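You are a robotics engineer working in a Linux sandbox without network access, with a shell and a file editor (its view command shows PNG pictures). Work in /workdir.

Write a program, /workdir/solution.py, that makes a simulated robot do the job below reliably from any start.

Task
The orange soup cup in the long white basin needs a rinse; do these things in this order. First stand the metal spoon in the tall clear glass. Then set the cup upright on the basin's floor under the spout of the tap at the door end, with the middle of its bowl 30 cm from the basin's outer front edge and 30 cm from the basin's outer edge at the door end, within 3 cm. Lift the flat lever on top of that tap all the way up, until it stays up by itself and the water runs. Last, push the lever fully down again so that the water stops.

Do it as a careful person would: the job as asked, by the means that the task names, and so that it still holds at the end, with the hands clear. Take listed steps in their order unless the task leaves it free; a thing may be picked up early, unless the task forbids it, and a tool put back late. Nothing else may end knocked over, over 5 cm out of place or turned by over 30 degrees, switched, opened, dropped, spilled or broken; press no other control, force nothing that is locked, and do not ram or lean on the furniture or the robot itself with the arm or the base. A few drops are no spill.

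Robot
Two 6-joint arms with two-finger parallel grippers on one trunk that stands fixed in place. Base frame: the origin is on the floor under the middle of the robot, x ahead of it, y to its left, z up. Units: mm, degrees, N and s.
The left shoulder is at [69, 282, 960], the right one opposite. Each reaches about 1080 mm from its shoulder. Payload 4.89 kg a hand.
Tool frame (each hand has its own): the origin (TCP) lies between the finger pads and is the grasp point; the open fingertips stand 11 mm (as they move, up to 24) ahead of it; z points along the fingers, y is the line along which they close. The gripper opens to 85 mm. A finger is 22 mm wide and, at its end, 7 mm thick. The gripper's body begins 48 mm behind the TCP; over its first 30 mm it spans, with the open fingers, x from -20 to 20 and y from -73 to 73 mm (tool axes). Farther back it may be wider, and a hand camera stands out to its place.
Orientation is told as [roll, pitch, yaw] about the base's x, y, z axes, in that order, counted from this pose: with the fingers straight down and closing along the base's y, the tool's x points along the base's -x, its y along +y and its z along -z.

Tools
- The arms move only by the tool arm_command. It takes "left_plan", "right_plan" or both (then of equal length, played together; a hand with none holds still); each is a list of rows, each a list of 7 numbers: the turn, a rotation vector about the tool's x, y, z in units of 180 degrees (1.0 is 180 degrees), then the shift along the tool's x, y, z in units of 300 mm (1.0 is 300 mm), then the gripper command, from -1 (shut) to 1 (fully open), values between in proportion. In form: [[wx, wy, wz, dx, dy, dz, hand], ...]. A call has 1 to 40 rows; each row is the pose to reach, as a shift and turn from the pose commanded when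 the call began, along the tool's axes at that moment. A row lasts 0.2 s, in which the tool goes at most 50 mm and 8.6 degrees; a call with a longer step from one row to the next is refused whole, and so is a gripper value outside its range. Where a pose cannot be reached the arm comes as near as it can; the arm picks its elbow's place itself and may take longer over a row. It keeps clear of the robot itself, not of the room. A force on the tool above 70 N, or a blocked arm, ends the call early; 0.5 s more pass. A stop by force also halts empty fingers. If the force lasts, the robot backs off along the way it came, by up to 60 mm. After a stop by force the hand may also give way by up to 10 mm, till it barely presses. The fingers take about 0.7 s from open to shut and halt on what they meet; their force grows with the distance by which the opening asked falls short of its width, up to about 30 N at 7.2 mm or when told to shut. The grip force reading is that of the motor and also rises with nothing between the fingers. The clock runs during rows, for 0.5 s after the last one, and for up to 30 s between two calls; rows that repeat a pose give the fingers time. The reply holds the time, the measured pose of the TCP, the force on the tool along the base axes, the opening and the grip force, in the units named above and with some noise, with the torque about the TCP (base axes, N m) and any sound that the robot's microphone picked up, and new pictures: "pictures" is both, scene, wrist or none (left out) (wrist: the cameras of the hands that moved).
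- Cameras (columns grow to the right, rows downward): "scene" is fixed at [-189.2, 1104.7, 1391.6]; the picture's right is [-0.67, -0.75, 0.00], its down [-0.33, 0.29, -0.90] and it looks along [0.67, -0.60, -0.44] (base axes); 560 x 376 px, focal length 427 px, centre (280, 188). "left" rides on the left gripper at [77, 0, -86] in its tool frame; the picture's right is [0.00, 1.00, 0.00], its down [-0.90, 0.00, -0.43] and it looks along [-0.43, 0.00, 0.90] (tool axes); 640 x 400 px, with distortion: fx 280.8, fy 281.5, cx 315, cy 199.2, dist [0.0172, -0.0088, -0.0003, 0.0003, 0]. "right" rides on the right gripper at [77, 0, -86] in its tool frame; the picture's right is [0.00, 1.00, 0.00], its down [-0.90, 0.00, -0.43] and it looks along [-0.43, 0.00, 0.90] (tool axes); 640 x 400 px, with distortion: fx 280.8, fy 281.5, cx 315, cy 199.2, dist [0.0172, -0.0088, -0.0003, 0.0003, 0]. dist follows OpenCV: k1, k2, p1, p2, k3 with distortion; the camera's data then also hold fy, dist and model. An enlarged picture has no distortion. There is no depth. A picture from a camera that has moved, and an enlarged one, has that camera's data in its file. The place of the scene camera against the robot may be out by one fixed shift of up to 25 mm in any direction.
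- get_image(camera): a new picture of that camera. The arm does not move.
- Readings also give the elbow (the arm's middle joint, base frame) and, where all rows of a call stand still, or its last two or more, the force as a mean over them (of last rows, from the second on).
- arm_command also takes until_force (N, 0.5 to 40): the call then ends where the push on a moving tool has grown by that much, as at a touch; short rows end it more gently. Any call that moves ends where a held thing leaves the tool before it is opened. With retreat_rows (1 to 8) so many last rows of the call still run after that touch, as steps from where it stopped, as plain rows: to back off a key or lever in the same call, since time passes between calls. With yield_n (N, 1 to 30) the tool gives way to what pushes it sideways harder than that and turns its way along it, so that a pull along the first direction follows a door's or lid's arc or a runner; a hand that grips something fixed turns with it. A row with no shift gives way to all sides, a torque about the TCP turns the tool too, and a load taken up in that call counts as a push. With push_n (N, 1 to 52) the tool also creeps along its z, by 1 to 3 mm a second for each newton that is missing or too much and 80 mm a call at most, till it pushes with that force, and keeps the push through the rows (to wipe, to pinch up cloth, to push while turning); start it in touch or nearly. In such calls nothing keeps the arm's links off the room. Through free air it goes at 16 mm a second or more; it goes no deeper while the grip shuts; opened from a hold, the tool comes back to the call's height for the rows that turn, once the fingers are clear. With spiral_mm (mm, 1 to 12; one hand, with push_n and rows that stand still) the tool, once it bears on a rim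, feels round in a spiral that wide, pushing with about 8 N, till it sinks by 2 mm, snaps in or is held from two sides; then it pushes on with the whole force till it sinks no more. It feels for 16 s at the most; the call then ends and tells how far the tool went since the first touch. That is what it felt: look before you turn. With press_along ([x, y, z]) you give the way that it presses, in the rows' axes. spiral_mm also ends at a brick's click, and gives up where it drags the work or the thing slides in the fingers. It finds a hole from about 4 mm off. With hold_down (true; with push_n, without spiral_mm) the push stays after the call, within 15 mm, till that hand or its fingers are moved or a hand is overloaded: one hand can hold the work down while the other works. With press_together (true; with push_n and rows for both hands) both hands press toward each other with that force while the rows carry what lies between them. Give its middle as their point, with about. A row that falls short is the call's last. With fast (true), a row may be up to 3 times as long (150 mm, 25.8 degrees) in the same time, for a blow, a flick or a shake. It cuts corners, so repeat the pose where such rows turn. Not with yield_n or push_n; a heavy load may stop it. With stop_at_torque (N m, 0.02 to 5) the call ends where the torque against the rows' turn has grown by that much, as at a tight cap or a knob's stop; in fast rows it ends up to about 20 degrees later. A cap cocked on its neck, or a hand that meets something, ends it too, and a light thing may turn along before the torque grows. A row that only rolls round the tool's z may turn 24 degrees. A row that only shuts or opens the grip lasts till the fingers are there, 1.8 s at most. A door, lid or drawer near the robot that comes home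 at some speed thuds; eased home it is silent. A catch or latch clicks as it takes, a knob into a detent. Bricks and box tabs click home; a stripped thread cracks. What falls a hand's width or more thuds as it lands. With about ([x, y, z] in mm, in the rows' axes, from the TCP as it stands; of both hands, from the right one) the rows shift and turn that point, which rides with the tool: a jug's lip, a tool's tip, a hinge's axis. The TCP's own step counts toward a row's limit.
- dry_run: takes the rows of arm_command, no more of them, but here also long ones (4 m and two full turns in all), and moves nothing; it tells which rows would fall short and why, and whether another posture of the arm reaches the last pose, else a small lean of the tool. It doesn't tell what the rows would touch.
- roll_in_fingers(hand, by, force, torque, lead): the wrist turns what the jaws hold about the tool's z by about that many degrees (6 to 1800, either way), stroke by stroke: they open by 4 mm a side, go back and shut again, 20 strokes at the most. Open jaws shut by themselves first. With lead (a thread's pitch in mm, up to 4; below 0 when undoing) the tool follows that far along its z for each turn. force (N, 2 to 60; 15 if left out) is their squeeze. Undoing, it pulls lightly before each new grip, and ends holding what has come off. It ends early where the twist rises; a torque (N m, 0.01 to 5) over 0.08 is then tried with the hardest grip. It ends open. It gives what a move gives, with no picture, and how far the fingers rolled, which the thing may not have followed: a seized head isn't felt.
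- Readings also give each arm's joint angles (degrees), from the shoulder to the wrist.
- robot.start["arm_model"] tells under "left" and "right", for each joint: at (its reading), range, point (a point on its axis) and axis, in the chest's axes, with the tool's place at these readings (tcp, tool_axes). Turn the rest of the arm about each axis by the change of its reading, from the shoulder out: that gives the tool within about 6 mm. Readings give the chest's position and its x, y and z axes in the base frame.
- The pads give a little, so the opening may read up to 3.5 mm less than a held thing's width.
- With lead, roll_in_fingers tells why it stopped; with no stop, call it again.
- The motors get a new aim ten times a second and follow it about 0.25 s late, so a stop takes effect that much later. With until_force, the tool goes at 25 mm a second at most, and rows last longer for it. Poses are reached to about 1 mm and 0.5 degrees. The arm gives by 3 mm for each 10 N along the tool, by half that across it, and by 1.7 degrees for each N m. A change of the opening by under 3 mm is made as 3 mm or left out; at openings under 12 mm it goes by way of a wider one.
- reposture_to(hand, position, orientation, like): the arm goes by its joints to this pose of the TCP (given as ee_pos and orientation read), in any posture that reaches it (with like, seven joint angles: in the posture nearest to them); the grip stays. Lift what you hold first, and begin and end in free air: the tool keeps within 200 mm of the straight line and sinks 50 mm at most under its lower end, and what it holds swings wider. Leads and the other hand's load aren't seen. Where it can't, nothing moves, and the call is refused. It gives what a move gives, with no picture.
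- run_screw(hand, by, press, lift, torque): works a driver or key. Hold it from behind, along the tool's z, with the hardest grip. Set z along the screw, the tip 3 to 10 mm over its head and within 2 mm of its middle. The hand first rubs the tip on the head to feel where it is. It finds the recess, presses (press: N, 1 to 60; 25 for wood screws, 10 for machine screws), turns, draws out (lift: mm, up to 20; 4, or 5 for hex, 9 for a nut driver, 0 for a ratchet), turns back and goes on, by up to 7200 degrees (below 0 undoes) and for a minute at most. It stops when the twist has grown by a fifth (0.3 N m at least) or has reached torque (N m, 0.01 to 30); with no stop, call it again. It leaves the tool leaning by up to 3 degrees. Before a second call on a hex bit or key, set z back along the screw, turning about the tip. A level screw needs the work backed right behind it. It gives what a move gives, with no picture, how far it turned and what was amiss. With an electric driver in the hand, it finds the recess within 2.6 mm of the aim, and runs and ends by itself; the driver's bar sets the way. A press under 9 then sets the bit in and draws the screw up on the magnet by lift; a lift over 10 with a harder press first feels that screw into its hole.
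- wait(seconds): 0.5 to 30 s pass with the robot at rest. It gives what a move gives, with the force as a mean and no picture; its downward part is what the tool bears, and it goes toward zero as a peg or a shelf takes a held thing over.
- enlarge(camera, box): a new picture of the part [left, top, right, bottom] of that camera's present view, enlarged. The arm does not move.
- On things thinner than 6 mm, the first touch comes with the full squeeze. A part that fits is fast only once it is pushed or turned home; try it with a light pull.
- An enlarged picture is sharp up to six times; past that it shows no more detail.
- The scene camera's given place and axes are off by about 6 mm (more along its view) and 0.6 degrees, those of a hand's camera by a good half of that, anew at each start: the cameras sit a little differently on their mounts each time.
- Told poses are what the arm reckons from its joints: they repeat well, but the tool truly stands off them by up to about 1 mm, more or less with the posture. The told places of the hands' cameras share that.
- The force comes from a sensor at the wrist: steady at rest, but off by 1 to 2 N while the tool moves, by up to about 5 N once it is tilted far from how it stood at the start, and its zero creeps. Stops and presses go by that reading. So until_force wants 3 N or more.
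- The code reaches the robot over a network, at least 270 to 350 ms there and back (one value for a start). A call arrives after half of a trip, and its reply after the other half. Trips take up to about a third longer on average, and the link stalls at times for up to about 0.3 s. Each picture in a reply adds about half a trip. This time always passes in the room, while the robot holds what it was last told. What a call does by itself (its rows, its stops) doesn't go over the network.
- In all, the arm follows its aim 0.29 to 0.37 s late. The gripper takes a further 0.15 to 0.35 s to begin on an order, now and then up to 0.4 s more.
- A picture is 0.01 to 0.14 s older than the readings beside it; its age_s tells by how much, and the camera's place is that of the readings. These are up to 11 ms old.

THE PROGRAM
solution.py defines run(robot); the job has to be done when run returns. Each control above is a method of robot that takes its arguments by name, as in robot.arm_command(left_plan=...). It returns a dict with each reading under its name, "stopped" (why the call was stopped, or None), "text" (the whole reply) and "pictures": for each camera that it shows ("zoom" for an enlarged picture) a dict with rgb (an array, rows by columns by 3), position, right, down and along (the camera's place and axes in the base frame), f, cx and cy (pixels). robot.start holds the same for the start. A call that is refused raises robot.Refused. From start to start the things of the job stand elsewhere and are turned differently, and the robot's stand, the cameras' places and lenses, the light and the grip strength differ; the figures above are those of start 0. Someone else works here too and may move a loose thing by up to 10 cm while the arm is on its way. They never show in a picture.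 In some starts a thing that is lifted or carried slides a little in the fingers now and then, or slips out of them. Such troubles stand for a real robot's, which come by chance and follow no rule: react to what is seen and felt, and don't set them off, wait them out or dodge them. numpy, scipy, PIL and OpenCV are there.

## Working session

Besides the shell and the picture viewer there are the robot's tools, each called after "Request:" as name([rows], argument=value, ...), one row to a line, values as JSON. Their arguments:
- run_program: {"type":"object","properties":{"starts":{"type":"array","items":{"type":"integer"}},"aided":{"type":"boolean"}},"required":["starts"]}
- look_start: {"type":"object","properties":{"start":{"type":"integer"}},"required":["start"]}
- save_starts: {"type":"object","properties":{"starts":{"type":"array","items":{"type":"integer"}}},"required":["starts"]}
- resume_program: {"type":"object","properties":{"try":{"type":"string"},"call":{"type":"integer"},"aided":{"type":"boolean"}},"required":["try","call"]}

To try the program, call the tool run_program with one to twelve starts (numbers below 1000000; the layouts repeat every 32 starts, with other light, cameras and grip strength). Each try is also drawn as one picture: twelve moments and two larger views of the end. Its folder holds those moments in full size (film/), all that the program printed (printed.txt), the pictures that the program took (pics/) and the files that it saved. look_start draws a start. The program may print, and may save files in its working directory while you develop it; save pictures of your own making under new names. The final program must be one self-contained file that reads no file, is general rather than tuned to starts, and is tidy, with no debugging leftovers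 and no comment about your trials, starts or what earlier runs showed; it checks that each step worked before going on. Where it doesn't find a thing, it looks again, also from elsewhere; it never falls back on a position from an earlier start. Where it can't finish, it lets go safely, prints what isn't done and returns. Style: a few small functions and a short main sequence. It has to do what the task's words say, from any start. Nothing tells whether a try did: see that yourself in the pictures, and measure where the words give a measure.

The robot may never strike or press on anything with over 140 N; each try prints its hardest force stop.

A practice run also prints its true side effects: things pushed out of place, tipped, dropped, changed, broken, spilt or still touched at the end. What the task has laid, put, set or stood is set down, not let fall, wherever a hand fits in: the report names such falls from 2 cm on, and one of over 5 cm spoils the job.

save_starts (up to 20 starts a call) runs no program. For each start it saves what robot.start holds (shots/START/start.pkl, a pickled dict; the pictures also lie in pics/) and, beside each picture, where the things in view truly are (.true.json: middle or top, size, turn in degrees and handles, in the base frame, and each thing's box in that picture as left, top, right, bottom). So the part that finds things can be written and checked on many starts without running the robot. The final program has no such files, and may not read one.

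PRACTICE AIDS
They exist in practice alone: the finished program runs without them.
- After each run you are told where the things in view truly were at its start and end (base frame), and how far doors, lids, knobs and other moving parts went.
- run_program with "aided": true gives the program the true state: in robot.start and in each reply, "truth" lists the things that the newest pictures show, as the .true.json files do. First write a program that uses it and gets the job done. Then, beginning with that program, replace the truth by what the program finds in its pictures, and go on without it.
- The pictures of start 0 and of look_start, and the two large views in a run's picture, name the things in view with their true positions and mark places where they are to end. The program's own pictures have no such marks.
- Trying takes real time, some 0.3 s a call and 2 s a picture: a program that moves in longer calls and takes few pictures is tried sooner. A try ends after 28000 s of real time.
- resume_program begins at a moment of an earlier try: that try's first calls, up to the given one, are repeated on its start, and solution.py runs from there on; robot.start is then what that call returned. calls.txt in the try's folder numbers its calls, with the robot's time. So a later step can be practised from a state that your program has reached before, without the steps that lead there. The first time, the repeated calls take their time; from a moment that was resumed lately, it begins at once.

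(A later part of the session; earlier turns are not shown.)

Request:
run_program(starts=[1012,1013,1014,1015,1016,1017,1018,1019,1020,1021,1022,1023])

```text
start 1012: the program ran to its end; ended at 156 s after 80 calls; force stops 0; side effects: none; picture: runs/021_start1012/film.png
truly, at the start (base frame, mm): spoon middle [538.0, 51.0, 755.0], turned 71.0 degrees; tall glass middle [686.0, -37.0, 873.0], turned 41.0 degrees; soup cup middle [539.0, 59.0, 736.0], turned -108.0 degrees; trough basin top [460.0, 500.0, 697.0], turned 180.0 degrees; right basin tap lever middle [672.0, 178.0, 976.0], turned to -0.0 degrees (shut 0.0, open 28.0); toothbrush cup middle [672.0, -38.0, 1287.0], turned -172.0 degrees; door handle middle [574.0, -309.0, 1061.0], turned to -0.0 degrees (shut 0.0, open 35.0); toothbrush middle [684.0, -37.0, 1331.0], turned 50.0 degrees; cream tin lid middle [672.0, 95.0, 1249.0], turned 180.0 degrees; cream tin middle [672.0, 95.0, 1237.0], turned 180.0 degrees; toothbrush middle [694.0, -26.0, 1330.0], turned 9.0 degrees; wet wipes pack middle [673.0, 415.0, 1263.0], turned -90.0 degrees; mild shampoo pump middle [688.0, 414.0, 1019.0], slid to -0.0 (shut 0.0, open 14.0); right basin tap temperature knob middle [690.0, 185.0, 951.0], turned to -22.0 degrees (shut -50.0, open 50.0)
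truly, at the end (base frame, mm): spoon middle [692.0, -35.0, 873.0], turned 3.0 degrees; tall glass middle [686.0, -37.0, 873.0], turned 41.0 degrees; soup cup middle [526.0, 167.0, 734.0], turned -101.0 degrees; trough basin top [460.0, 500.0, 697.0], turned 180.0 degrees; right basin tap lever middle [672.0, 177.0, 976.0], turned to -0.0 degrees (shut 0.0, open 28.0); right basin tap temperature knob middle [690.0, 185.0, 951.0], turned to -22.3 degrees (shut -50.0, open 50.0); cream tin middle [672.0, 95.0, 1237.0], turned 180.0 degrees; cream tin lid middle [672.0, 95.0, 1249.0], turned 180.0 degrees; door handle middle [574.0, -309.0, 1061.0], turned to -0.0 degrees (shut 0.0, open 35.0); mild shampoo pump middle [688.0, 414.0, 1019.0], slid to -0.0 (shut 0.0, open 14.0); toothbrush cup middle [672.0, -38.0, 1287.0], turned -172.0 degrees; mild shampoo bottle middle [692.0, 412.0, 885.0], turned -88.0 degrees; toothbrush middle [694.0, -26.0, 1330.0], turned 9.0 degrees; toothbrush middle [684.0, -37.0, 1331.0], turned 50.0 degrees; wet wipes pack middle [673.0, 415.0, 1263.0], turned -90.0 degrees; bathroom door middle [593.0, -569.0, 1007.0], turned to 85.6 degrees (shut 0.0, open 88.0)
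truly, parts that move: right basin tap lever turns from 0 (shut) to 28 (open) degrees: -0 at the start, -0 to 28 on the way, -0 at the end; door handle turns from 0 (shut) to 35 (open) degrees: -0 at the start, -0 to -0 on the way, -0 at the end; mild shampoo pump slides from 0 (shut) to 14 (open) mm: -0 at the start, -0 to -0 on the way, -0 at the end; right basin tap temperature knob turns from -50 (shut) to 50 (open) degrees: -22 at the start, -22.3 to -22 on the way, -22.3 at the end; bathroom door turns from 0 (shut) to 88 (open) degrees: 85.6 at the start, 85.6 to 85.6 on the way, 85.6 at the end; vanity upper right drawer slides from 0 (shut) to 370 (open) mm: 0 at the start, 0 to 0 on the way, 0 at the end; hand soap pump slides from 0 (shut) to 14 (open) mm: -0 at the start, -0 to -0 on the way, -0 at the end
Done: the spoon stands in the glass, the cup is rinsed and the tap is shut.

start 1013: the program ran to its end; ended at 202 s after 104 calls; force stops 0; side effects: none; picture: runs/021_start1013/film.png
truly, at the start (base frame, mm): spoon middle [538.0, 1.0, 755.0], turned 71.0 degrees; tall glass middle [700.0, 52.0, 873.0], turned 68.0 degrees; soup cup middle [539.0, 9.0, 736.0], turned -108.0 degrees; trough basin top [460.0, 450.0, 697.0], turned -180.0 degrees; right basin tap lever middle [672.0, 128.0, 976.0], turned to -0.0 degrees (shut 0.0, open 28.0); wet wipes pack middle [673.0, 365.0, 1263.0], turned -90.0 degrees; mild shampoo pump middle [688.0, 364.0, 1019.0], slid to -0.0 (shut 0.0, open 14.0); toothbrush cup middle [672.0, -88.0, 1287.0], turned -172.0 degrees; cream tin middle [672.0, 45.0, 1237.0], turned 180.0 degrees; cream tin lid middle [672.0, 45.0, 1249.0], turned 180.0 degrees; right basin tap temperature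 knob middle [690.0, 135.0, 951.0], turned to -22.0 degrees (shut -50.0, open 50.0); hand soap pump middle [687.0, 497.0, 974.0], slid to -0.0 (shut 0.0, open 14.0); door handle middle [574.0, -359.0, 1061.0], turned to -0.0 degrees (shut 0.0, open 35.0); mild shampoo bottle middle [692.0, 362.0, 885.0], turned -88.0 degrees
truly, at the end (base frame, mm): spoon middle [700.0, 58.0, 873.0], turned 41.0 degrees; tall glass middle [700.0, 52.0, 873.0], turned 68.0 degrees; soup cup middle [524.0, 116.0, 734.0], turned -104.0 degrees; trough basin top [460.0, 450.0, 697.0], turned -180.0 degrees; right basin tap lever middle [672.0, 128.0, 976.0], turned to -0.0 degrees (shut 0.0, open 28.0); right basin tap temperature knob middle [690.0, 135.0, 951.0], turned to -22.3 degrees (shut -50.0, open 50.0); cream tin middle [672.0, 45.0, 1237.0], turned 180.0 degrees; cream tin lid middle [672.0, 45.0, 1249.0], turned 180.0 degrees; door handle middle [574.0, -359.0, 1061.0], turned to -0.0 degrees (shut 0.0, open 35.0); mild shampoo pump middle [688.0, 364.0, 1019.0], slid to -0.0 (shut 0.0, open 14.0); toothbrush cup middle [672.0, -88.0, 1287.0], turned -172.0 degrees; mild shampoo bottle middle [692.0, 362.0, 885.0], turned -88.0 degrees; wet wipes pack middle [673.0, 365.0, 1263.0], turned -90.0 degrees; hand soap pump middle [687.0, 497.0, 974.0], slid to -0.0 (shut 0.0, open 14.0); bathroom door middle [594.0, -619.0, 1007.0], turned to 85.6 degrees (shut 0.0, open 88.0)
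truly, parts that move: right basin tap lever turns from 0 (shut) to 28 (open) degrees: -0 at the start, -0 to 28 on the way, -0 at the end; mild shampoo pump slides from 0 (shut) to 14 (open) mm: -0 at the start, -0 to -0 on the way, -0 at the end; right basin tap temperature knob turns from -50 (shut) to 50 (open) degrees: -22 at the start, -22.3 to -22 on the way, -22.3 at the end; hand soap pump slides from 0 (shut) to 14 (open) mm: -0 at the start, -0 to -0 on the way, -0 at the end; door handle turns from 0 (shut) to 35 (open) degrees: -0 at the start, -0 to -0 on the way, -0 at the end; bathroom door turns from 0 (shut) to 88 (open) degrees: 85.6 at the start, 85.6 to 85.6 on the way, 85.6 at the end; vanity upper right drawer slides from 0 (shut) to 370 (open) mm: 0 at the start, 0 to 0 on the way, 0 at the end
stand_spoon: the glass is not where it was
stand_spoon: the glass is not where it was
Done: the spoon stands in the glass, the cup is rinsed and the tap is shut.

start 1014: the program ran to its end; ended at 161 s after 81 calls; force stops 0; side effects: none; picture: runs/021_start1014/film.png
truly, at the start (base frame, mm): spoon middle [488.0, 1.0, 755.0], turned 71.0 degrees; tall glass middle [657.0, -52.0, 873.0], turned 1.0 degrees; soup cup middle [489.0, 9.0, 736.0], turned -108.0 degrees; trough basin top [410.0, 450.0, 697.0], turned 180.0 degrees; right basin tap lever middle [622.0, 128.0, 976.0], turned to -0.0 degrees (shut 0.0, open 28.0); cream tin middle [622.0, 45.0, 1237.0], turned 180.0 degrees; cream tin lid middle [622.0, 45.0, 1249.0], turned 180.0 degrees; toothbrush cup middle [622.0, -88.0, 1287.0], turned -172.0 degrees; wet wipes pack middle [623.0, 365.0, 1263.0], turned -90.0 degrees; mild shampoo pump middle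 [638.0, 364.0, 1019.0], slid to -0.0 (shut 0.0, open 14.0); right basin tap temperature knob middle [640.0, 135.0, 951.0], turned to -22.0 degrees (shut -50.0, open 50.0); door handle middle [524.0, -359.0, 1061.0], turned to -0.0 degrees (shut 0.0, open 35.0); hand soap pump middle [637.0, 497.0, 974.0], slid to -0.0 (shut 0.0, open 14.0)
truly, at the end (base frame, mm): spoon middle [663.0, -52.0, 873.0], turned 2.0 degrees; tall glass middle [657.0, -52.0, 873.0], turned 1.0 degrees; soup cup middle [477.0, 113.0, 734.0], turned -102.0 degrees; trough basin top [410.0, 450.0, 697.0], turned 180.0 degrees; right basin tap lever middle [622.0, 127.0, 976.0], turned to -0.0 degrees (shut 0.0, open 28.0); right basin tap temperature knob middle [640.0, 135.0, 951.0], turned to -22.4 degrees (shut -50.0, open 50.0); cream tin middle [622.0, 45.0, 1237.0], turned 180.0 degrees; cream tin lid middle [622.0, 45.0, 1249.0], turned 180.0 degrees; door handle middle [524.0, -359.0, 1061.0], turned to -0.0 degrees (shut 0.0, open 35.0); mild shampoo pump middle [638.0, 364.0, 1019.0], slid to -0.0 (shut 0.0, open 14.0); toothbrush cup middle [622.0, -88.0, 1287.0], turned -172.0 degrees; mild shampoo bottle middle [642.0, 362.0, 885.0], turned -88.0 degrees; wet wipes pack middle [623.0, 365.0, 1263.0], turned -90.0 degrees; bathroom door middle [543.0, -619.0, 1007.0], turned to 85.6 degrees (shut 0.0, open 88.0); hand soap pump middle [637.0, 497.0, 974.0], slid to -0.0 (shut 0.0, open 14.0)
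truly, parts that move: right basin tap lever turns from 0 (shut) to 28 (open) degrees: -0 at the start, -0 to 28 on the way, -0 at the end; mild shampoo pump slides from 0 (shut) to 14 (open) mm: -0 at the start, -0 to -0 on the way, -0 at the end; right basin tap temperature knob turns from -50 (shut) to 50 (open) degrees: -22 at the start, -22.4 to -22 on the way, -22.4 at the end; door handle turns from 0 (shut) to 35 (open) degrees: -0 at the start, -0 to -0 on the way, -0 at the end; hand soap pump slides from 0 (shut) to 14 (open) mm: -0 at the start, -0 to -0 on the way, -0 at the end; bathroom door turns from 0 (shut) to 88 (open) degrees: 85.6 at the start, 85.6 to 85.6 on the way, 85.6 at the end
Done: the spoon stands in the glass, the cup is rinsed and the tap is shut.

start 1015: the program ran to its end; ended at 162 s after 80 calls; force stops 0; side effects: none; picture: runs/021_start1015/film.png
truly, at the start (base frame, mm): spoon middle [488.0, 1.0, 755.0], turned 71.0 degrees; tall glass middle [640.0, -78.0, 873.0], turned 143.0 degrees; soup cup middle [489.0, 9.0, 736.0], turned -108.0 degrees; trough basin top [410.0, 450.0, 697.0], turned 180.0 degrees; right basin tap lever middle [622.0, 128.0, 976.0], turned to -0.0 degrees (shut 0.0, open 28.0); toothbrush cup middle [622.0, -88.0, 1287.0], turned -172.0 degrees; cream tin middle [622.0, 45.0, 1237.0], turned 180.0 degrees; cream tin lid middle [622.0, 45.0, 1249.0], turned 180.0 degrees; mild shampoo pump middle [638.0, 364.0, 1019.0], slid to -0.0 (shut 0.0, open 14.0); door handle middle [524.0, -359.0, 1061.0], turned to -0.0 degrees (shut 0.0, open 35.0); right basin tap temperature knob middle [640.0, 135.0, 951.0], turned to -22.0 degrees (shut -50.0, open 50.0); hand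 soap pump middle [637.0, 497.0, 974.0], slid to -0.0 (shut 0.0, open 14.0); mild shampoo bottle middle [642.0, 362.0, 885.0], turned -88.0 degrees; hand soap bottle middle [642.0, 495.0, 862.0], turned -85.0 degrees
truly, at the end (base frame, mm): spoon middle [645.0, -76.0, 873.0], turned -4.0 degrees; tall glass middle [640.0, -78.0, 873.0], turned 143.0 degrees; soup cup middle [478.0, 116.0, 734.0], turned -102.0 degrees; trough basin top [410.0, 450.0, 697.0], turned 180.0 degrees; right basin tap lever middle [622.0, 128.0, 976.0], turned to -0.0 degrees (shut 0.0, open 28.0); right basin tap temperature knob middle [640.0, 135.0, 951.0], turned to -22.1 degrees (shut -50.0, open 50.0); cream tin middle [622.0, 45.0, 1237.0], turned 180.0 degrees; cream tin lid middle [622.0, 45.0, 1249.0], turned 180.0 degrees; door handle middle [524.0, -359.0, 1061.0], turned to -0.0 degrees (shut 0.0, open 35.0); mild shampoo pump middle [638.0, 364.0, 1019.0], slid to -0.0 (shut 0.0, open 14.0); toothbrush cup middle [622.0, -88.0, 1287.0], turned -172.0 degrees; mild shampoo bottle middle [642.0, 362.0, 885.0], turned -88.0 degrees; bathroom door middle [543.0, -619.0, 1007.0], turned to 85.6 degrees (shut 0.0, open 88.0); hand soap pump middle [637.0, 497.0, 974.0], slid to -0.0 (shut 0.0, open 14.0)
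truly, parts that move: right basin tap lever turns from 0 (shut) to 28 (open) degrees: -0 at the start, -0 to 28 on the way, -0 at the end; mild shampoo pump slides from 0 (shut) to 14 (open) mm: -0 at the start, -0 to -0 on the way, -0 at the end; door handle turns from 0 (shut) to 35 (open) degrees: -0 at the start, -0 to -0 on the way, -0 at the end; right basin tap temperature knob turns from -50 (shut) to 50 (open) degrees: -22 at the start, -22.1 to -21.8 on the way, -22.1 at the end; hand soap pump slides from 0 (shut) to 14 (open) mm: -0 at the start, -0 to -0 on the way, -0 at the end; bathroom door turns from 0 (shut) to 88 (open) degrees: 85.6 at the start, 85.6 to 85.6 on the way, 85.6 at the end; vanity upper right drawer slides from 0 (shut) to 370 (open) mm: 0 at the start, 0 to 0 on the way, 0 at the end
Done: the spoon stands in the glass, the cup is rinsed and the tap is shut.

start 1016: the program ran to its end; ended at 166 s after 81 calls; force stops 0; side effects: none; picture: runs/021_start1016/film.png
truly, at the start (base frame, mm): spoon middle [538.0, 51.0, 755.0], turned 71.0 degrees; tall glass middle [704.0, 49.0, 873.0], turned 104.0 degrees; soup cup middle [539.0, 59.0, 736.0], turned -108.0 degrees; trough basin top [460.0, 500.0, 697.0], turned 180.0 degrees; right basin tap lever middle [672.0, 178.0, 976.0], turned to -0.0 degrees (shut 0.0, open 28.0); toothbrush cup middle [672.0, -38.0, 1287.0], turned -172.0 degrees; wet wipes pack middle [673.0, 415.0, 1263.0], turned -90.0 degrees; toothbrush middle [684.0, -37.0, 1331.0], turned 50.0 degrees; cream tin lid middle [672.0, 95.0, 1249.0], turned 180.0 degrees; cream tin middle [672.0, 95.0, 1237.0], turned 180.0 degrees; toothbrush middle [694.0, -26.0, 1330.0], turned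 9.0 degrees; door handle middle [574.0, -309.0, 1061.0], turned to -0.0 degrees (shut 0.0, open 35.0); mild shampoo pump middle [688.0, 414.0, 1019.0], slid to -0.0 (shut 0.0, open 14.0); right basin tap temperature knob middle [690.0, 185.0, 951.0], turned to -22.0 degrees (shut -50.0, open 50.0)
truly, at the end (base frame, mm): spoon middle [708.0, 50.0, 873.0], turned -5.0 degrees; tall glass middle [704.0, 49.0, 873.0], turned 104.0 degrees; soup cup middle [530.0, 170.0, 734.0], turned -101.0 degrees; trough basin top [460.0, 500.0, 697.0], turned 180.0 degrees; right basin tap lever middle [672.0, 178.0, 976.0], turned to -0.0 degrees (shut 0.0, open 28.0); right basin tap temperature knob middle [690.0, 185.0, 951.0], turned to -21.9 degrees (shut -50.0, open 50.0); cream tin middle [672.0, 95.0, 1237.0], turned 180.0 degrees; cream tin lid middle [672.0, 95.0, 1249.0], turned 180.0 degrees; door handle middle [574.0, -309.0, 1061.0], turned to -0.0 degrees (shut 0.0, open 35.0); mild shampoo pump middle [688.0, 414.0, 1019.0], slid to -0.0 (shut 0.0, open 14.0); toothbrush cup middle [672.0, -38.0, 1287.0], turned -172.0 degrees; mild shampoo bottle middle [692.0, 412.0, 885.0], turned -88.0 degrees; wet wipes pack middle [673.0, 415.0, 1263.0], turned -90.0 degrees; toothbrush middle [694.0, -26.0, 1330.0], turned 9.0 degrees; toothbrush middle [684.0, -37.0, 1331.0], turned 50.0 degrees; bathroom door middle [593.0, -569.0, 1007.0], turned to 85.6 degrees (shut 0.0, open 88.0)
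truly, parts that move: right basin tap lever turns from 0 (shut) to 28 (open) degrees: -0 at the start, -0 to 28 on the way, -0 at the end; door handle turns from 0 (shut) to 35 (open) degrees: -0 at the start, -0 to -0 on the way, -0 at the end; mild shampoo pump slides from 0 (shut) to 14 (open) mm: -0 at the start, -0 to -0 on the way, -0 at the end; right basin tap temperature knob turns from -50 (shut) to 50 (open) degrees: -22 at the start, -22 to -21.9 on the way, -21.9 at the end; bathroom door turns from 0 (shut) to 88 (open) degrees: 85.6 at the start, 85.6 to 85.6 on the way, 85.6 at the end; vanity upper right drawer slides from 0 (shut) to 370 (open) mm: 0 at the start, 0 to 0 on the way, 0 at the end; hand soap pump slides from 0 (shut) to 14 (open) mm: -0 at the start, -0 to -0 on the way, -0 at the end
Done: the spoon stands in the glass, the cup is rinsed and the tap is shut.

start 1017: the program ran to its end; ended at 160 s after 81 calls; force stops 0; side effects: none; picture: runs/021_start1017/film.png
truly, at the start (base frame, mm): spoon middle [538.0, 1.0, 755.0], turned 71.0 degrees; tall glass middle [708.0, -21.0, 873.0], turned -48.0 degrees; soup cup middle [539.0, 9.0, 736.0], turned -108.0 degrees; trough basin top [460.0, 450.0, 697.0], turned -180.0 degrees; right basin tap lever middle [672.0, 128.0, 976.0], turned to -0.0 degrees (shut 0.0, open 28.0); wet wipes pack middle [673.0, 365.0, 1263.0], turned -90.0 degrees; toothbrush cup middle [672.0, -88.0, 1287.0], turned -172.0 degrees; mild shampoo pump middle [688.0, 364.0, 1019.0], slid to -0.0 (shut 0.0, open 14.0); cream tin middle [672.0, 45.0, 1237.0], turned 180.0 degrees; cream tin lid middle [672.0, 45.0, 1249.0], turned 180.0 degrees; right basin tap temperature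 knob middle [690.0, 135.0, 951.0], turned to -22.0 degrees (shut -50.0, open 50.0); door handle middle [574.0, -359.0, 1061.0], turned to -0.0 degrees (shut 0.0, open 35.0); hand soap pump middle [687.0, 497.0, 974.0], slid to -0.0 (shut 0.0, open 14.0); mild shampoo bottle middle [692.0, 362.0, 885.0], turned -88.0 degrees
truly, at the end (base frame, mm): spoon middle [713.0, -17.0, 873.0], turned 0.0 degrees; tall glass middle [708.0, -21.0, 873.0], turned -48.0 degrees; soup cup middle [529.0, 119.0, 734.0], turned -102.0 degrees; trough basin top [460.0, 450.0, 697.0], turned -180.0 degrees; right basin tap lever middle [672.0, 128.0, 976.0], turned to -0.0 degrees (shut 0.0, open 28.0); right basin tap temperature knob middle [690.0, 135.0, 951.0], turned to -22.9 degrees (shut -50.0, open 50.0); cream tin middle [672.0, 45.0, 1237.0], turned 180.0 degrees; cream tin lid middle [672.0, 45.0, 1249.0], turned 180.0 degrees; door handle middle [574.0, -359.0, 1061.0], turned to -0.0 degrees (shut 0.0, open 35.0); mild shampoo pump middle [688.0, 364.0, 1019.0], slid to -0.0 (shut 0.0, open 14.0); toothbrush cup middle [672.0, -88.0, 1287.0], turned -172.0 degrees; mild shampoo bottle middle [692.0, 362.0, 885.0], turned -88.0 degrees; toothbrush middle [694.0, -75.0, 1330.0], turned 9.0 degrees; toothbrush middle [684.0, -86.0, 1331.0], turned 50.0 degrees; wet wipes pack middle [673.0, 365.0, 1263.0], turned -90.0 degrees; hand soap pump middle [687.0, 497.0, 974.0], slid to -0.0 (shut 0.0, open 14.0)
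truly, parts that move: right basin tap lever turns from 0 (shut) to 28 (open) degrees: -0 at the start, -0 to 28 on the way, -0 at the end; mild shampoo pump slides from 0 (shut) to 14 (open) mm: -0 at the start, -0 to -0 on the way, -0 at the end; right basin tap temperature knob turns from -50 (shut) to 50 (open) degrees: -22 at the start, -22.9 to -22 on the way, -22.9 at the end; door handle turns from 0 (shut) to 35 (open) degrees: -0 at the start, -0 to -0 on the way, -0 at the end; hand soap pump slides from 0 (shut) to 14 (open) mm: -0 at the start, -0 to -0 on the way, -0 at the end; bathroom door turns from 0 (shut) to 88 (open) degrees: 85.6 at the start, 85.6 to 85.6 on the way, 85.6 at the end; vanity upper right drawer slides from 0 (shut) to 370 (open) mm: 0 at the start, 0 to 0 on the way, 0 at the end
Done: the spoon stands in the glass, the cup is rinsed and the tap is shut.

start 1018: the program ran to its end; ended at 162 s after 81 calls; force stops 0; side effects: none; picture: runs/021_start1018/film.png
truly, at the start (base frame, mm): spoon middle [488.0, 1.0, 755.0], turned 71.0 degrees; tall glass middle [626.0, -50.0, 873.0], turned 120.0 degrees; soup cup middle [489.0, 9.0, 736.0], turned -108.0 degrees; trough basin top [410.0, 450.0, 697.0], turned 180.0 degrees; right basin tap lever middle [622.0, 128.0, 976.0], turned to -0.0 degrees (shut 0.0, open 28.0); wet wipes pack middle [623.0, 365.0, 1263.0], turned -90.0 degrees; mild shampoo pump middle [638.0, 364.0, 1019.0], slid to -0.0 (shut 0.0, open 14.0); toothbrush cup middle [622.0, -88.0, 1287.0], turned -172.0 degrees; cream tin lid middle [622.0, 45.0, 1249.0], turned 180.0 degrees; toothbrush middle [634.0, -87.0, 1331.0], turned 50.0 degrees; toothbrush middle [644.0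, -76.0, 1330.0], turned 9.0 degrees; right basin tap temperature knob middle [640.0, 135.0, 951.0], turned to -22.0 degrees (shut -50.0, open 50.0); hand soap pump middle [637.0, 497.0, 974.0], slid to -0.0 (shut 0.0, open 14.0); door handle middle [524.0, -359.0, 1061.0], turned to -0.0 degrees (shut 0.0, open 35.0); mild shampoo bottle middle [642.0, 362.0, 885.0], turned -88.0 degrees; hand soap bottle middle [642.0, 495.0, 862.0], turned -85.0 degrees
truly, at the end (base frame, mm): spoon middle [613.0, -50.0, 871.0], turned 0.0 degrees; tall glass middle [626.0, -50.0, 873.0], turned 120.0 degrees; soup cup middle [479.0, 119.0, 734.0], turned -100.0 degrees; trough basin top [410.0, 450.0, 697.0], turned 180.0 degrees; right basin tap lever middle [622.0, 127.0, 976.0], turned to -0.0 degrees (shut 0.0, open 28.0); right basin tap temperature knob middle [640.0, 135.0, 951.0], turned to -22.5 degrees (shut -50.0, open 50.0); cream tin lid middle [622.0, 45.0, 1249.0], turned 180.0 degrees; door handle middle [524.0, -359.0, 1061.0], turned to -0.0 degrees (shut 0.0, open 35.0); mild shampoo pump middle [638.0, 364.0, 1019.0], slid to -0.0 (shut 0.0, open 14.0); toothbrush cup middle [622.0, -88.0, 1287.0], turned -172.0 degrees; toothbrush middle [634.0, -87.0, 1331.0], turned 50.0 degrees; toothbrush middle [644.0, -76.0, 1330.0], turned 9.0 degrees; mild shampoo bottle middle [642.0, 362.0, 885.0], turned -88.0 degrees; wet wipes pack middle [623.0, 365.0, 1263.0], turned -90.0 degrees; bathroom door middle [543.0, -619.0, 1007.0], turned to 85.6 degrees (shut 0.0, open 88.0); hand soap pump middle [637.0, 497.0, 974.0], slid to -0.0 (shut 0.0, open 14.0)
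truly, parts that move: right basin tap lever turns from 0 (shut) to 28 (open) degrees: -0 at the start, -0 to 28 on the way, -0 at the end; mild shampoo pump slides from 0 (shut) to 14 (open) mm: -0 at the start, -0 to -0 on the way, -0 at the end; right basin tap temperature knob turns from -50 (shut) to 50 (open) degrees: -22 at the start, -22.5 to -22 on the way, -22.5 at the end; hand soap pump slides from 0 (shut) to 14 (open) mm: -0 at the start, -0 to -0 on the way, -0 at the end; door handle turns from 0 (shut) to 35 (open) degrees: -0 at the start, -0 to -0 on the way, -0 at the end; bathroom door turns from 0 (shut) to 88 (open) degrees: 85.6 at the start, 85.6 to 85.6 on the way, 85.6 at the end
Done: the spoon stands in the glass, the cup is rinsed and the tap is shut.

start 1019: the program ran to its end; ended at 164 s after 80 calls; force stops 0; side effects: none; picture: runs/021_start1019/film.png
truly, at the start (base frame, mm): spoon middle [538.0, -49.0, 755.0], turned 71.0 degrees; tall glass middle [709.0, -175.0, 873.0], turned -80.0 degrees; soup cup middle [539.0, -41.0, 736.0], turned -108.0 degrees; trough basin top [460.0, 400.0, 697.0], turned 180.0 degrees; right basin tap lever middle [672.0, 78.0, 976.0], turned to -0.0 degrees (shut 0.0, open 28.0); toothbrush cup middle [672.0, -138.0, 1287.0], turned -172.0 degrees; toothbrush middle [684.0, -137.0, 1331.0], turned 50.0 degrees; toothbrush middle [694.0, -126.0, 1330.0], turned 9.0 degrees; cream tin middle [672.0, -5.0, 1237.0], turned 180.0 degrees; cream tin lid middle [672.0, -5.0, 1249.0], turned 180.0 degrees; door handle middle [573.0, -409.0, 1061.0], turned to -0.0 degrees (shut 0.0, open 35.0); wet wipes pack middle [673.0, 315.0, 1263.0], turned -90.0 degrees; mild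 shampoo pump middle [688.0, 314.0, 1019.0], slid to -0.0 (shut 0.0, open 14.0); right basin tap temperature knob middle [690.0, 85.0, 951.0], turned to -22.0 degrees (shut -50.0, open 50.0)
truly, at the end (base frame, mm): spoon middle [695.0, -175.0, 871.0], turned 0.0 degrees; tall glass middle [709.0, -175.0, 873.0], turned -80.0 degrees; soup cup middle [527.0, 66.0, 734.0], turned -104.0 degrees; trough basin top [460.0, 400.0, 697.0], turned 180.0 degrees; right basin tap lever middle [672.0, 78.0, 976.0], turned to -0.0 degrees (shut 0.0, open 28.0); right basin tap temperature knob middle [690.0, 85.0, 951.0], turned to -21.9 degrees (shut -50.0, open 50.0); cream tin middle [672.0, -5.0, 1237.0], turned 180.0 degrees; cream tin lid middle [672.0, -5.0, 1249.0], turned 180.0 degrees; door handle middle [573.0, -409.0, 1061.0], turned to -0.0 degrees (shut 0.0, open 35.0); mild shampoo pump middle [688.0, 314.0, 1019.0], slid to -0.0 (shut 0.0, open 14.0); toothbrush cup middle [672.0, -138.0, 1287.0], turned -172.0 degrees; toothbrush middle [684.0, -137.0, 1331.0], turned 50.0 degrees; mild shampoo bottle middle [692.0, 312.0, 885.0], turned -88.0 degrees; toothbrush middle [694.0, -126.0, 1330.0], turned 9.0 degrees; wet wipes pack middle [673.0, 315.0, 1263.0], turned -90.0 degrees; hand soap pump middle [687.0, 447.0, 974.0], slid to -0.0 (shut 0.0, open 14.0)
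truly, parts that move: right basin tap lever turns from 0 (shut) to 28 (open) degrees: -0 at the start, -0 to 28 on the way, -0 at the end; door handle turns from 0 (shut) to 35 (open) degrees: -0 at the start, -0 to -0 on the way, -0 at the end; mild shampoo pump slides from 0 (shut) to 14 (open) mm: -0 at the start, -0 to -0 on the way, -0 at the end; right basin tap temperature knob turns from -50 (shut) to 50 (open) degrees: -22 at the start, -22.1 to -21.9 on the way, -21.9 at the end; hand soap pump slides from 0 (shut) to 14 (open) mm: -0 at the start, -0 to -0 on the way, -0 at the end
Done: the spoon stands in the glass, the cup is rinsed and the tap is shut.

start 1020: the program ran to its end; ended at 166 s after 81 calls; force stops 0; side effects: none; picture: runs/021_start1020/film.png
truly, at the start (base frame, mm): spoon middle [538.0, 1.0, 755.0], turned 71.0 degrees; tall glass middle [710.0, -69.0, 873.0], turned 9.0 degrees; soup cup middle [539.0, 9.0, 736.0], turned -108.0 degrees; trough basin top [460.0, 450.0, 697.0], turned 180.0 degrees; right basin tap lever middle [672.0, 128.0, 976.0], turned to -0.0 degrees (shut 0.0, open 28.0); wet wipes pack middle [673.0, 365.0, 1263.0], turned -90.0 degrees; toothbrush cup middle [672.0, -88.0, 1287.0], turned -172.0 degrees; cream tin middle [672.0, 45.0, 1237.0], turned 180.0 degrees; cream tin lid middle [672.0, 45.0, 1249.0], turned 180.0 degrees; mild shampoo pump middle [688.0, 364.0, 1019.0], slid to -0.0 (shut 0.0, open 14.0); door handle middle [574.0, -359.0, 1061.0], turned to -0.0 degrees (shut 0.0, open 35.0); right basin tap temperature knob middle [690.0, 135.0, 951.0], turned to -22.0 degrees (shut -50.0, open 50.0); hand soap pump middle [687.0, 497.0, 974.0], slid to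 -0.0 (shut 0.0, open 14.0); mild shampoo bottle middle [692.0, 362.0, 885.0], turned -88.0 degrees
truly, at the end (base frame, mm): spoon middle [714.0, -65.0, 873.0], turned 0.0 degrees; tall glass middle [710.0, -69.0, 873.0], turned 9.0 degrees; soup cup middle [527.0, 118.0, 734.0], turned -101.0 degrees; trough basin top [460.0, 450.0, 697.0], turned 180.0 degrees; right basin tap lever middle [672.0, 127.0, 976.0], turned to -0.0 degrees (shut 0.0, open 28.0); right basin tap temperature knob middle [690.0, 135.0, 951.0], turned to -22.5 degrees (shut -50.0, open 50.0); cream tin middle [672.0, 45.0, 1237.0], turned 180.0 degrees; cream tin lid middle [672.0, 45.0, 1249.0], turned 180.0 degrees; door handle middle [574.0, -359.0, 1061.0], turned to -0.0 degrees (shut 0.0, open 35.0); mild shampoo pump middle [688.0, 364.0, 1019.0], slid to -0.0 (shut 0.0, open 14.0); toothbrush cup middle [672.0, -88.0, 1287.0], turned -172.0 degrees; mild shampoo bottle middle [692.0, 362.0, 885.0], turned -88.0 degrees; wet wipes pack middle [673.0, 365.0, 1263.0], turned -90.0 degrees; hand soap pump middle [687.0, 497.0, 974.0], slid to -0.0 (shut 0.0, open 14.0); bathroom door middle [593.0, -619.0, 1007.0], turned to 85.6 degrees (shut 0.0, open 88.0)
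truly, parts that move: right basin tap lever turns from 0 (shut) to 28 (open) degrees: -0 at the start, -0 to 28 on the way, -0 at the end; mild shampoo pump slides from 0 (shut) to 14 (open) mm: -0 at the start, -0 to -0 on the way, -0 at the end; door handle turns from 0 (shut) to 35 (open) degrees: -0 at the start, -0 to -0 on the way, -0 at the end; right basin tap temperature knob turns from -50 (shut) to 50 (open) degrees: -22 at the start, -22.5 to -22 on the way, -22.5 at the end; hand soap pump slides from 0 (shut) to 14 (open) mm: -0 at the start, -0 to -0 on the way, -0 at the end; bathroom door turns from 0 (shut) to 88 (open) degrees: 85.6 at the start, 85.6 to 85.6 on the way, 85.6 at the end; vanity upper right drawer slides from 0 (shut) to 370 (open) mm: 0 at the start, 0 to 0 on the way, 0 at the end
Done: the spoon stands in the glass, the cup is rinsed and the tap is shut.

start 1021: the program ran to its end; ended at 168 s after 81 calls; force stops 0; side effects: none; picture: runs/021_start1021/film.png
truly, at the start (base frame, mm): spoon middle [538.0, 1.0, 755.0], turned 71.0 degrees; tall glass middle [692.0, 19.0, 873.0], turned 79.0 degrees; soup cup middle [539.0, 9.0, 736.0], turned -108.0 degrees; trough basin top [460.0, 450.0, 697.0], turned 180.0 degrees; right basin tap lever middle [672.0, 128.0, 976.0], turned to -0.0 degrees (shut 0.0, open 28.0); wet wipes pack middle [673.0, 365.0, 1263.0], turned -90.0 degrees; toothbrush cup middle [672.0, -88.0, 1287.0], turned -172.0 degrees; mild shampoo pump middle [688.0, 364.0, 1019.0], slid to -0.0 (shut 0.0, open 14.0); door handle middle [574.0, -359.0, 1061.0], turned to -0.0 degrees (shut 0.0, open 35.0); right basin tap temperature knob middle [690.0, 135.0, 951.0], turned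 to -22.0 degrees (shut -50.0, open 50.0); hand soap pump middle [687.0, 497.0, 974.0], slid to -0.0 (shut 0.0, open 14.0); mild shampoo bottle middle [692.0, 362.0, 885.0], turned -88.0 degrees
truly, at the end (base frame, mm): spoon middle [696.0, 16.0, 873.0], turned -2.0 degrees; tall glass middle [692.0, 19.0, 873.0], turned 79.0 degrees; soup cup middle [527.0, 115.0, 734.0], turned -104.0 degrees; trough basin top [460.0, 450.0, 697.0], turned 180.0 degrees; right basin tap lever middle [672.0, 127.0, 976.0], turned to -0.0 degrees (shut 0.0, open 28.0); right basin tap temperature knob middle [690.0, 135.0, 951.0], turned to -22.4 degrees (shut -50.0, open 50.0); cream tin middle [672.0, 45.0, 1237.0], turned 180.0 degrees; cream tin lid middle [672.0, 45.0, 1249.0], turned 180.0 degrees; door handle middle [574.0, -359.0, 1061.0], turned to -0.0 degrees (shut 0.0, open 35.0); mild shampoo pump middle [688.0, 364.0, 1019.0], slid to -0.0 (shut 0.0, open 14.0); toothbrush cup middle [672.0, -88.0, 1287.0], turned -172.0 degrees; mild shampoo bottle middle [692.0, 362.0, 885.0], turned -88.0 degrees; wet wipes pack middle [673.0, 365.0, 1263.0], turned -90.0 degrees; hand soap pump middle [687.0, 497.0, 974.0], slid to -0.0 (shut 0.0, open 14.0); bathroom door middle [593.0, -619.0, 1007.0], turned to 85.6 degrees (shut 0.0, open 88.0)
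truly, parts that move: right basin tap lever turns from 0 (shut) to 28 (open) degrees: -0 at the start, -0 to 28 on the way, -0 at the end; mild shampoo pump slides from 0 (shut) to 14 (open) mm: -0 at the start, -0 to -0 on the way, -0 at the end; door handle turns from 0 (shut) to 35 (open) degrees: -0 at the start, -0 to -0 on the way, -0 at the end; right basin tap temperature knob turns from -50 (shut) to 50 (open) degrees: -22 at the start, -22.4 to -22 on the way, -22.4 at the end; hand soap pump slides from 0 (shut) to 14 (open) mm: -0 at the start, -0 to -0 on the way, -0 at the end; bathroom door turns from 0 (shut) to 88 (open) degrees: 85.6 at the start, 85.6 to 85.6 on the way, 85.6 at the end; vanity upper right drawer slides from 0 (shut) to 370 (open) mm: 0 at the start, 0 to 0 on the way, 0 at the end
Done: the spoon stands in the glass, the cup is rinsed and the tap is shut.

start 1022: the program ran to its end; ended at 161 s after 81 calls; force stops 0; side effects: none; picture: runs/021_start1022/film.png
truly, at the start (base frame, mm): spoon middle [538.0, -49.0, 755.0], turned 71.0 degrees; tall glass middle [681.0, -120.0, 873.0], turned -131.0 degrees; soup cup middle [539.0, -41.0, 736.0], turned -108.0 degrees; trough basin top [460.0, 400.0, 697.0], turned 180.0 degrees; right basin tap lever middle [672.0, 78.0, 976.0], turned to -0.0 degrees (shut 0.0, open 28.0); wet wipes pack middle [673.0, 315.0, 1263.0], turned -90.0 degrees; toothbrush cup middle [672.0, -138.0, 1287.0], turned -172.0 degrees; toothbrush middle [694.0, -126.0, 1330.0], turned 9.0 degrees; cream tin middle [672.0, -5.0, 1237.0], turned 180.0 degrees; cream tin lid middle [672.0, -5.0, 1249.0], turned 180.0 degrees; mild shampoo pump middle [688.0, 314.0,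 1019.0], slid to -0.0 (shut 0.0, open 14.0); door handle middle [573.0, -409.0, 1061.0], turned to -0.0 degrees (shut 0.0, open 35.0); right basin tap temperature knob middle [690.0, 85.0, 951.0], turned to -22.0 degrees (shut -50.0, open 50.0); hand soap pump middle [687.0, 447.0, 974.0], slid to -0.0 (shut 0.0, open 14.0); mild shampoo bottle middle [692.0, 312.0, 885.0], turned -88.0 degrees
truly, at the end (base frame, mm): spoon middle [668.0, -120.0, 871.0], turned 3.0 degrees; tall glass middle [681.0, -120.0, 873.0], turned -131.0 degrees; soup cup middle [528.0, 69.0, 734.0], turned -100.0 degrees; trough basin top [460.0, 400.0, 697.0], turned 180.0 degrees; right basin tap lever middle [672.0, 78.0, 976.0], turned to -0.0 degrees (shut 0.0, open 28.0); right basin tap temperature knob middle [690.0, 85.0, 951.0], turned to -21.6 degrees (shut -50.0, open 50.0); cream tin middle [672.0, -5.0, 1237.0], turned 180.0 degrees; cream tin lid middle [672.0, -5.0, 1249.0], turned 180.0 degrees; door handle middle [573.0, -409.0, 1061.0], turned to -0.0 degrees (shut 0.0, open 35.0); mild shampoo pump middle [688.0, 314.0, 1019.0], slid to -0.0 (shut 0.0, open 14.0); toothbrush cup middle [672.0, -138.0, 1287.0], turned -172.0 degrees; toothbrush middle [684.0, -137.0, 1331.0], turned 50.0 degrees; mild shampoo bottle middle [692.0, 312.0, 885.0], turned -88.0 degrees; toothbrush middle [694.0, -126.0, 1330.0], turned 9.0 degrees; wet wipes pack middle [673.0, 315.0, 1263.0], turned -90.0 degrees; hand soap pump middle [687.0, 447.0, 974.0], slid to -0.0 (shut 0.0, open 14.0)
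truly, parts that move: right basin tap lever turns from 0 (shut) to 28 (open) degrees: -0 at the start, -0 to 28 on the way, -0 at the end; mild shampoo pump slides from 0 (shut) to 14 (open) mm: -0 at the start, -0 to -0 on the way, -0 at the end; door handle turns from 0 (shut) to 35 (open) degrees: -0 at the start, -0 to -0 on the way, -0 at the end; right basin tap temperature knob turns from -50 (shut) to 50 (open) degrees: -22 at the start, -22 to -21.6 on the way, -21.6 at the end; hand soap pump slides from 0 (shut) to 14 (open) mm: -0 at the start, -0 to -0 on the way, -0 at the end; vanity upper right drawer slides from 0 (shut) to 370 (open) mm: 0 at the start, 0 to 0 on the way, 0 at the end
Done: the spoon stands in the glass, the cup is rinsed and the tap is shut.

start 1023: the program ran to its end; ended at 166 s after 81 calls; force stops 0; side effects: none; picture: runs/021_start1023/film.png
truly, at the start (base frame, mm): spoon middle [488.0, 1.0, 755.0], turned 71.0 degrees; tall glass middle [662.0, -77.0, 873.0], turned -59.0 degrees; soup cup middle [489.0, 9.0, 736.0], turned -108.0 degrees; trough basin top [410.0, 450.0, 697.0], turned 180.0 degrees; right basin tap lever middle [622.0, 128.0, 976.0], turned to -0.0 degrees (shut 0.0, open 28.0); toothbrush cup middle [622.0, -88.0, 1287.0], turned -172.0 degrees; toothbrush middle [634.0, -87.0, 1331.0], turned 50.0 degrees; toothbrush middle [644.0, -76.0, 1330.0], turned 9.0 degrees; cream tin middle [622.0, 45.0, 1237.0], turned 180.0 degrees; cream tin lid middle [622.0, 45.0, 1249.0], turned 180.0 degrees; wet wipes pack middle [623.0, 365.0, 1263.0], turned -90.0 degrees; door handle middle [524.0, -359.0, 1061.0], turned to -0.0 degrees (shut 0.0, open 35.0); mild shampoo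 pump middle [638.0, 364.0, 1019.0], slid to -0.0 (shut 0.0, open 14.0); right basin tap temperature knob middle [640.0, 135.0, 951.0], turned to -22.0 degrees (shut -50.0, open 50.0)
truly, at the end (base frame, mm): spoon middle [666.0, -74.0, 873.0], turned 3.0 degrees; tall glass middle [662.0, -77.0, 873.0], turned -59.0 degrees; soup cup middle [481.0, 115.0, 735.0], turned -99.0 degrees; trough basin top [410.0, 450.0, 697.0], turned 180.0 degrees; right basin tap lever middle [622.0, 127.0, 976.0], turned to -0.0 degrees (shut 0.0, open 28.0); right basin tap temperature knob middle [640.0, 135.0, 951.0], turned to -22.3 degrees (shut -50.0, open 50.0); cream tin middle [622.0, 45.0, 1237.0], turned 180.0 degrees; cream tin lid middle [622.0, 45.0, 1249.0], turned 180.0 degrees; door handle middle [524.0, -359.0, 1061.0], turned to -0.0 degrees (shut 0.0, open 35.0); mild shampoo pump middle [638.0, 364.0, 1019.0], slid to -0.0 (shut 0.0, open 14.0); toothbrush cup middle [622.0, -88.0, 1287.0], turned -172.0 degrees; toothbrush middle [634.0, -87.0, 1331.0], turned 50.0 degrees; toothbrush middle [644.0, -76.0, 1330.0], turned 9.0 degrees; mild shampoo bottle middle [642.0, 362.0, 885.0], turned -88.0 degrees; wet wipes pack middle [623.0, 365.0, 1263.0], turned -90.0 degrees; bathroom door middle [543.0, -619.0, 1007.0], turned to 85.6 degrees (shut 0.0, open 88.0)
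truly, parts that move: right basin tap lever turns from 0 (shut) to 28 (open) degrees: -0 at the start, -0 to 28 on the way, -0 at the end; door handle turns from 0 (shut) to 35 (open) degrees: -0 at the start, -0 to -0 on the way, -0 at the end; mild shampoo pump slides from 0 (shut) to 14 (open) mm: -0 at the start, -0 to -0 on the way, -0 at the end; right basin tap temperature knob turns from -50 (shut) to 50 (open) degrees: -22 at the start, -22.3 to -22 on the way, -22.3 at the end; bathroom door turns from 0 (shut) to 88 (open) degrees: 85.6 at the start, 85.6 to 85.6 on the way, 85.6 at the end; vanity upper right drawer slides from 0 (shut) to 370 (open) mm: 0 at the start, 0 to 0 on the way, 0 at the end; hand soap pump slides from 0 (shut) to 14 (open) mm: -0 at the start, -0 to -0 on the way, -0 at the end
Done: the spoon stands in the glass, the cup is rinsed and the tap is shut.
```

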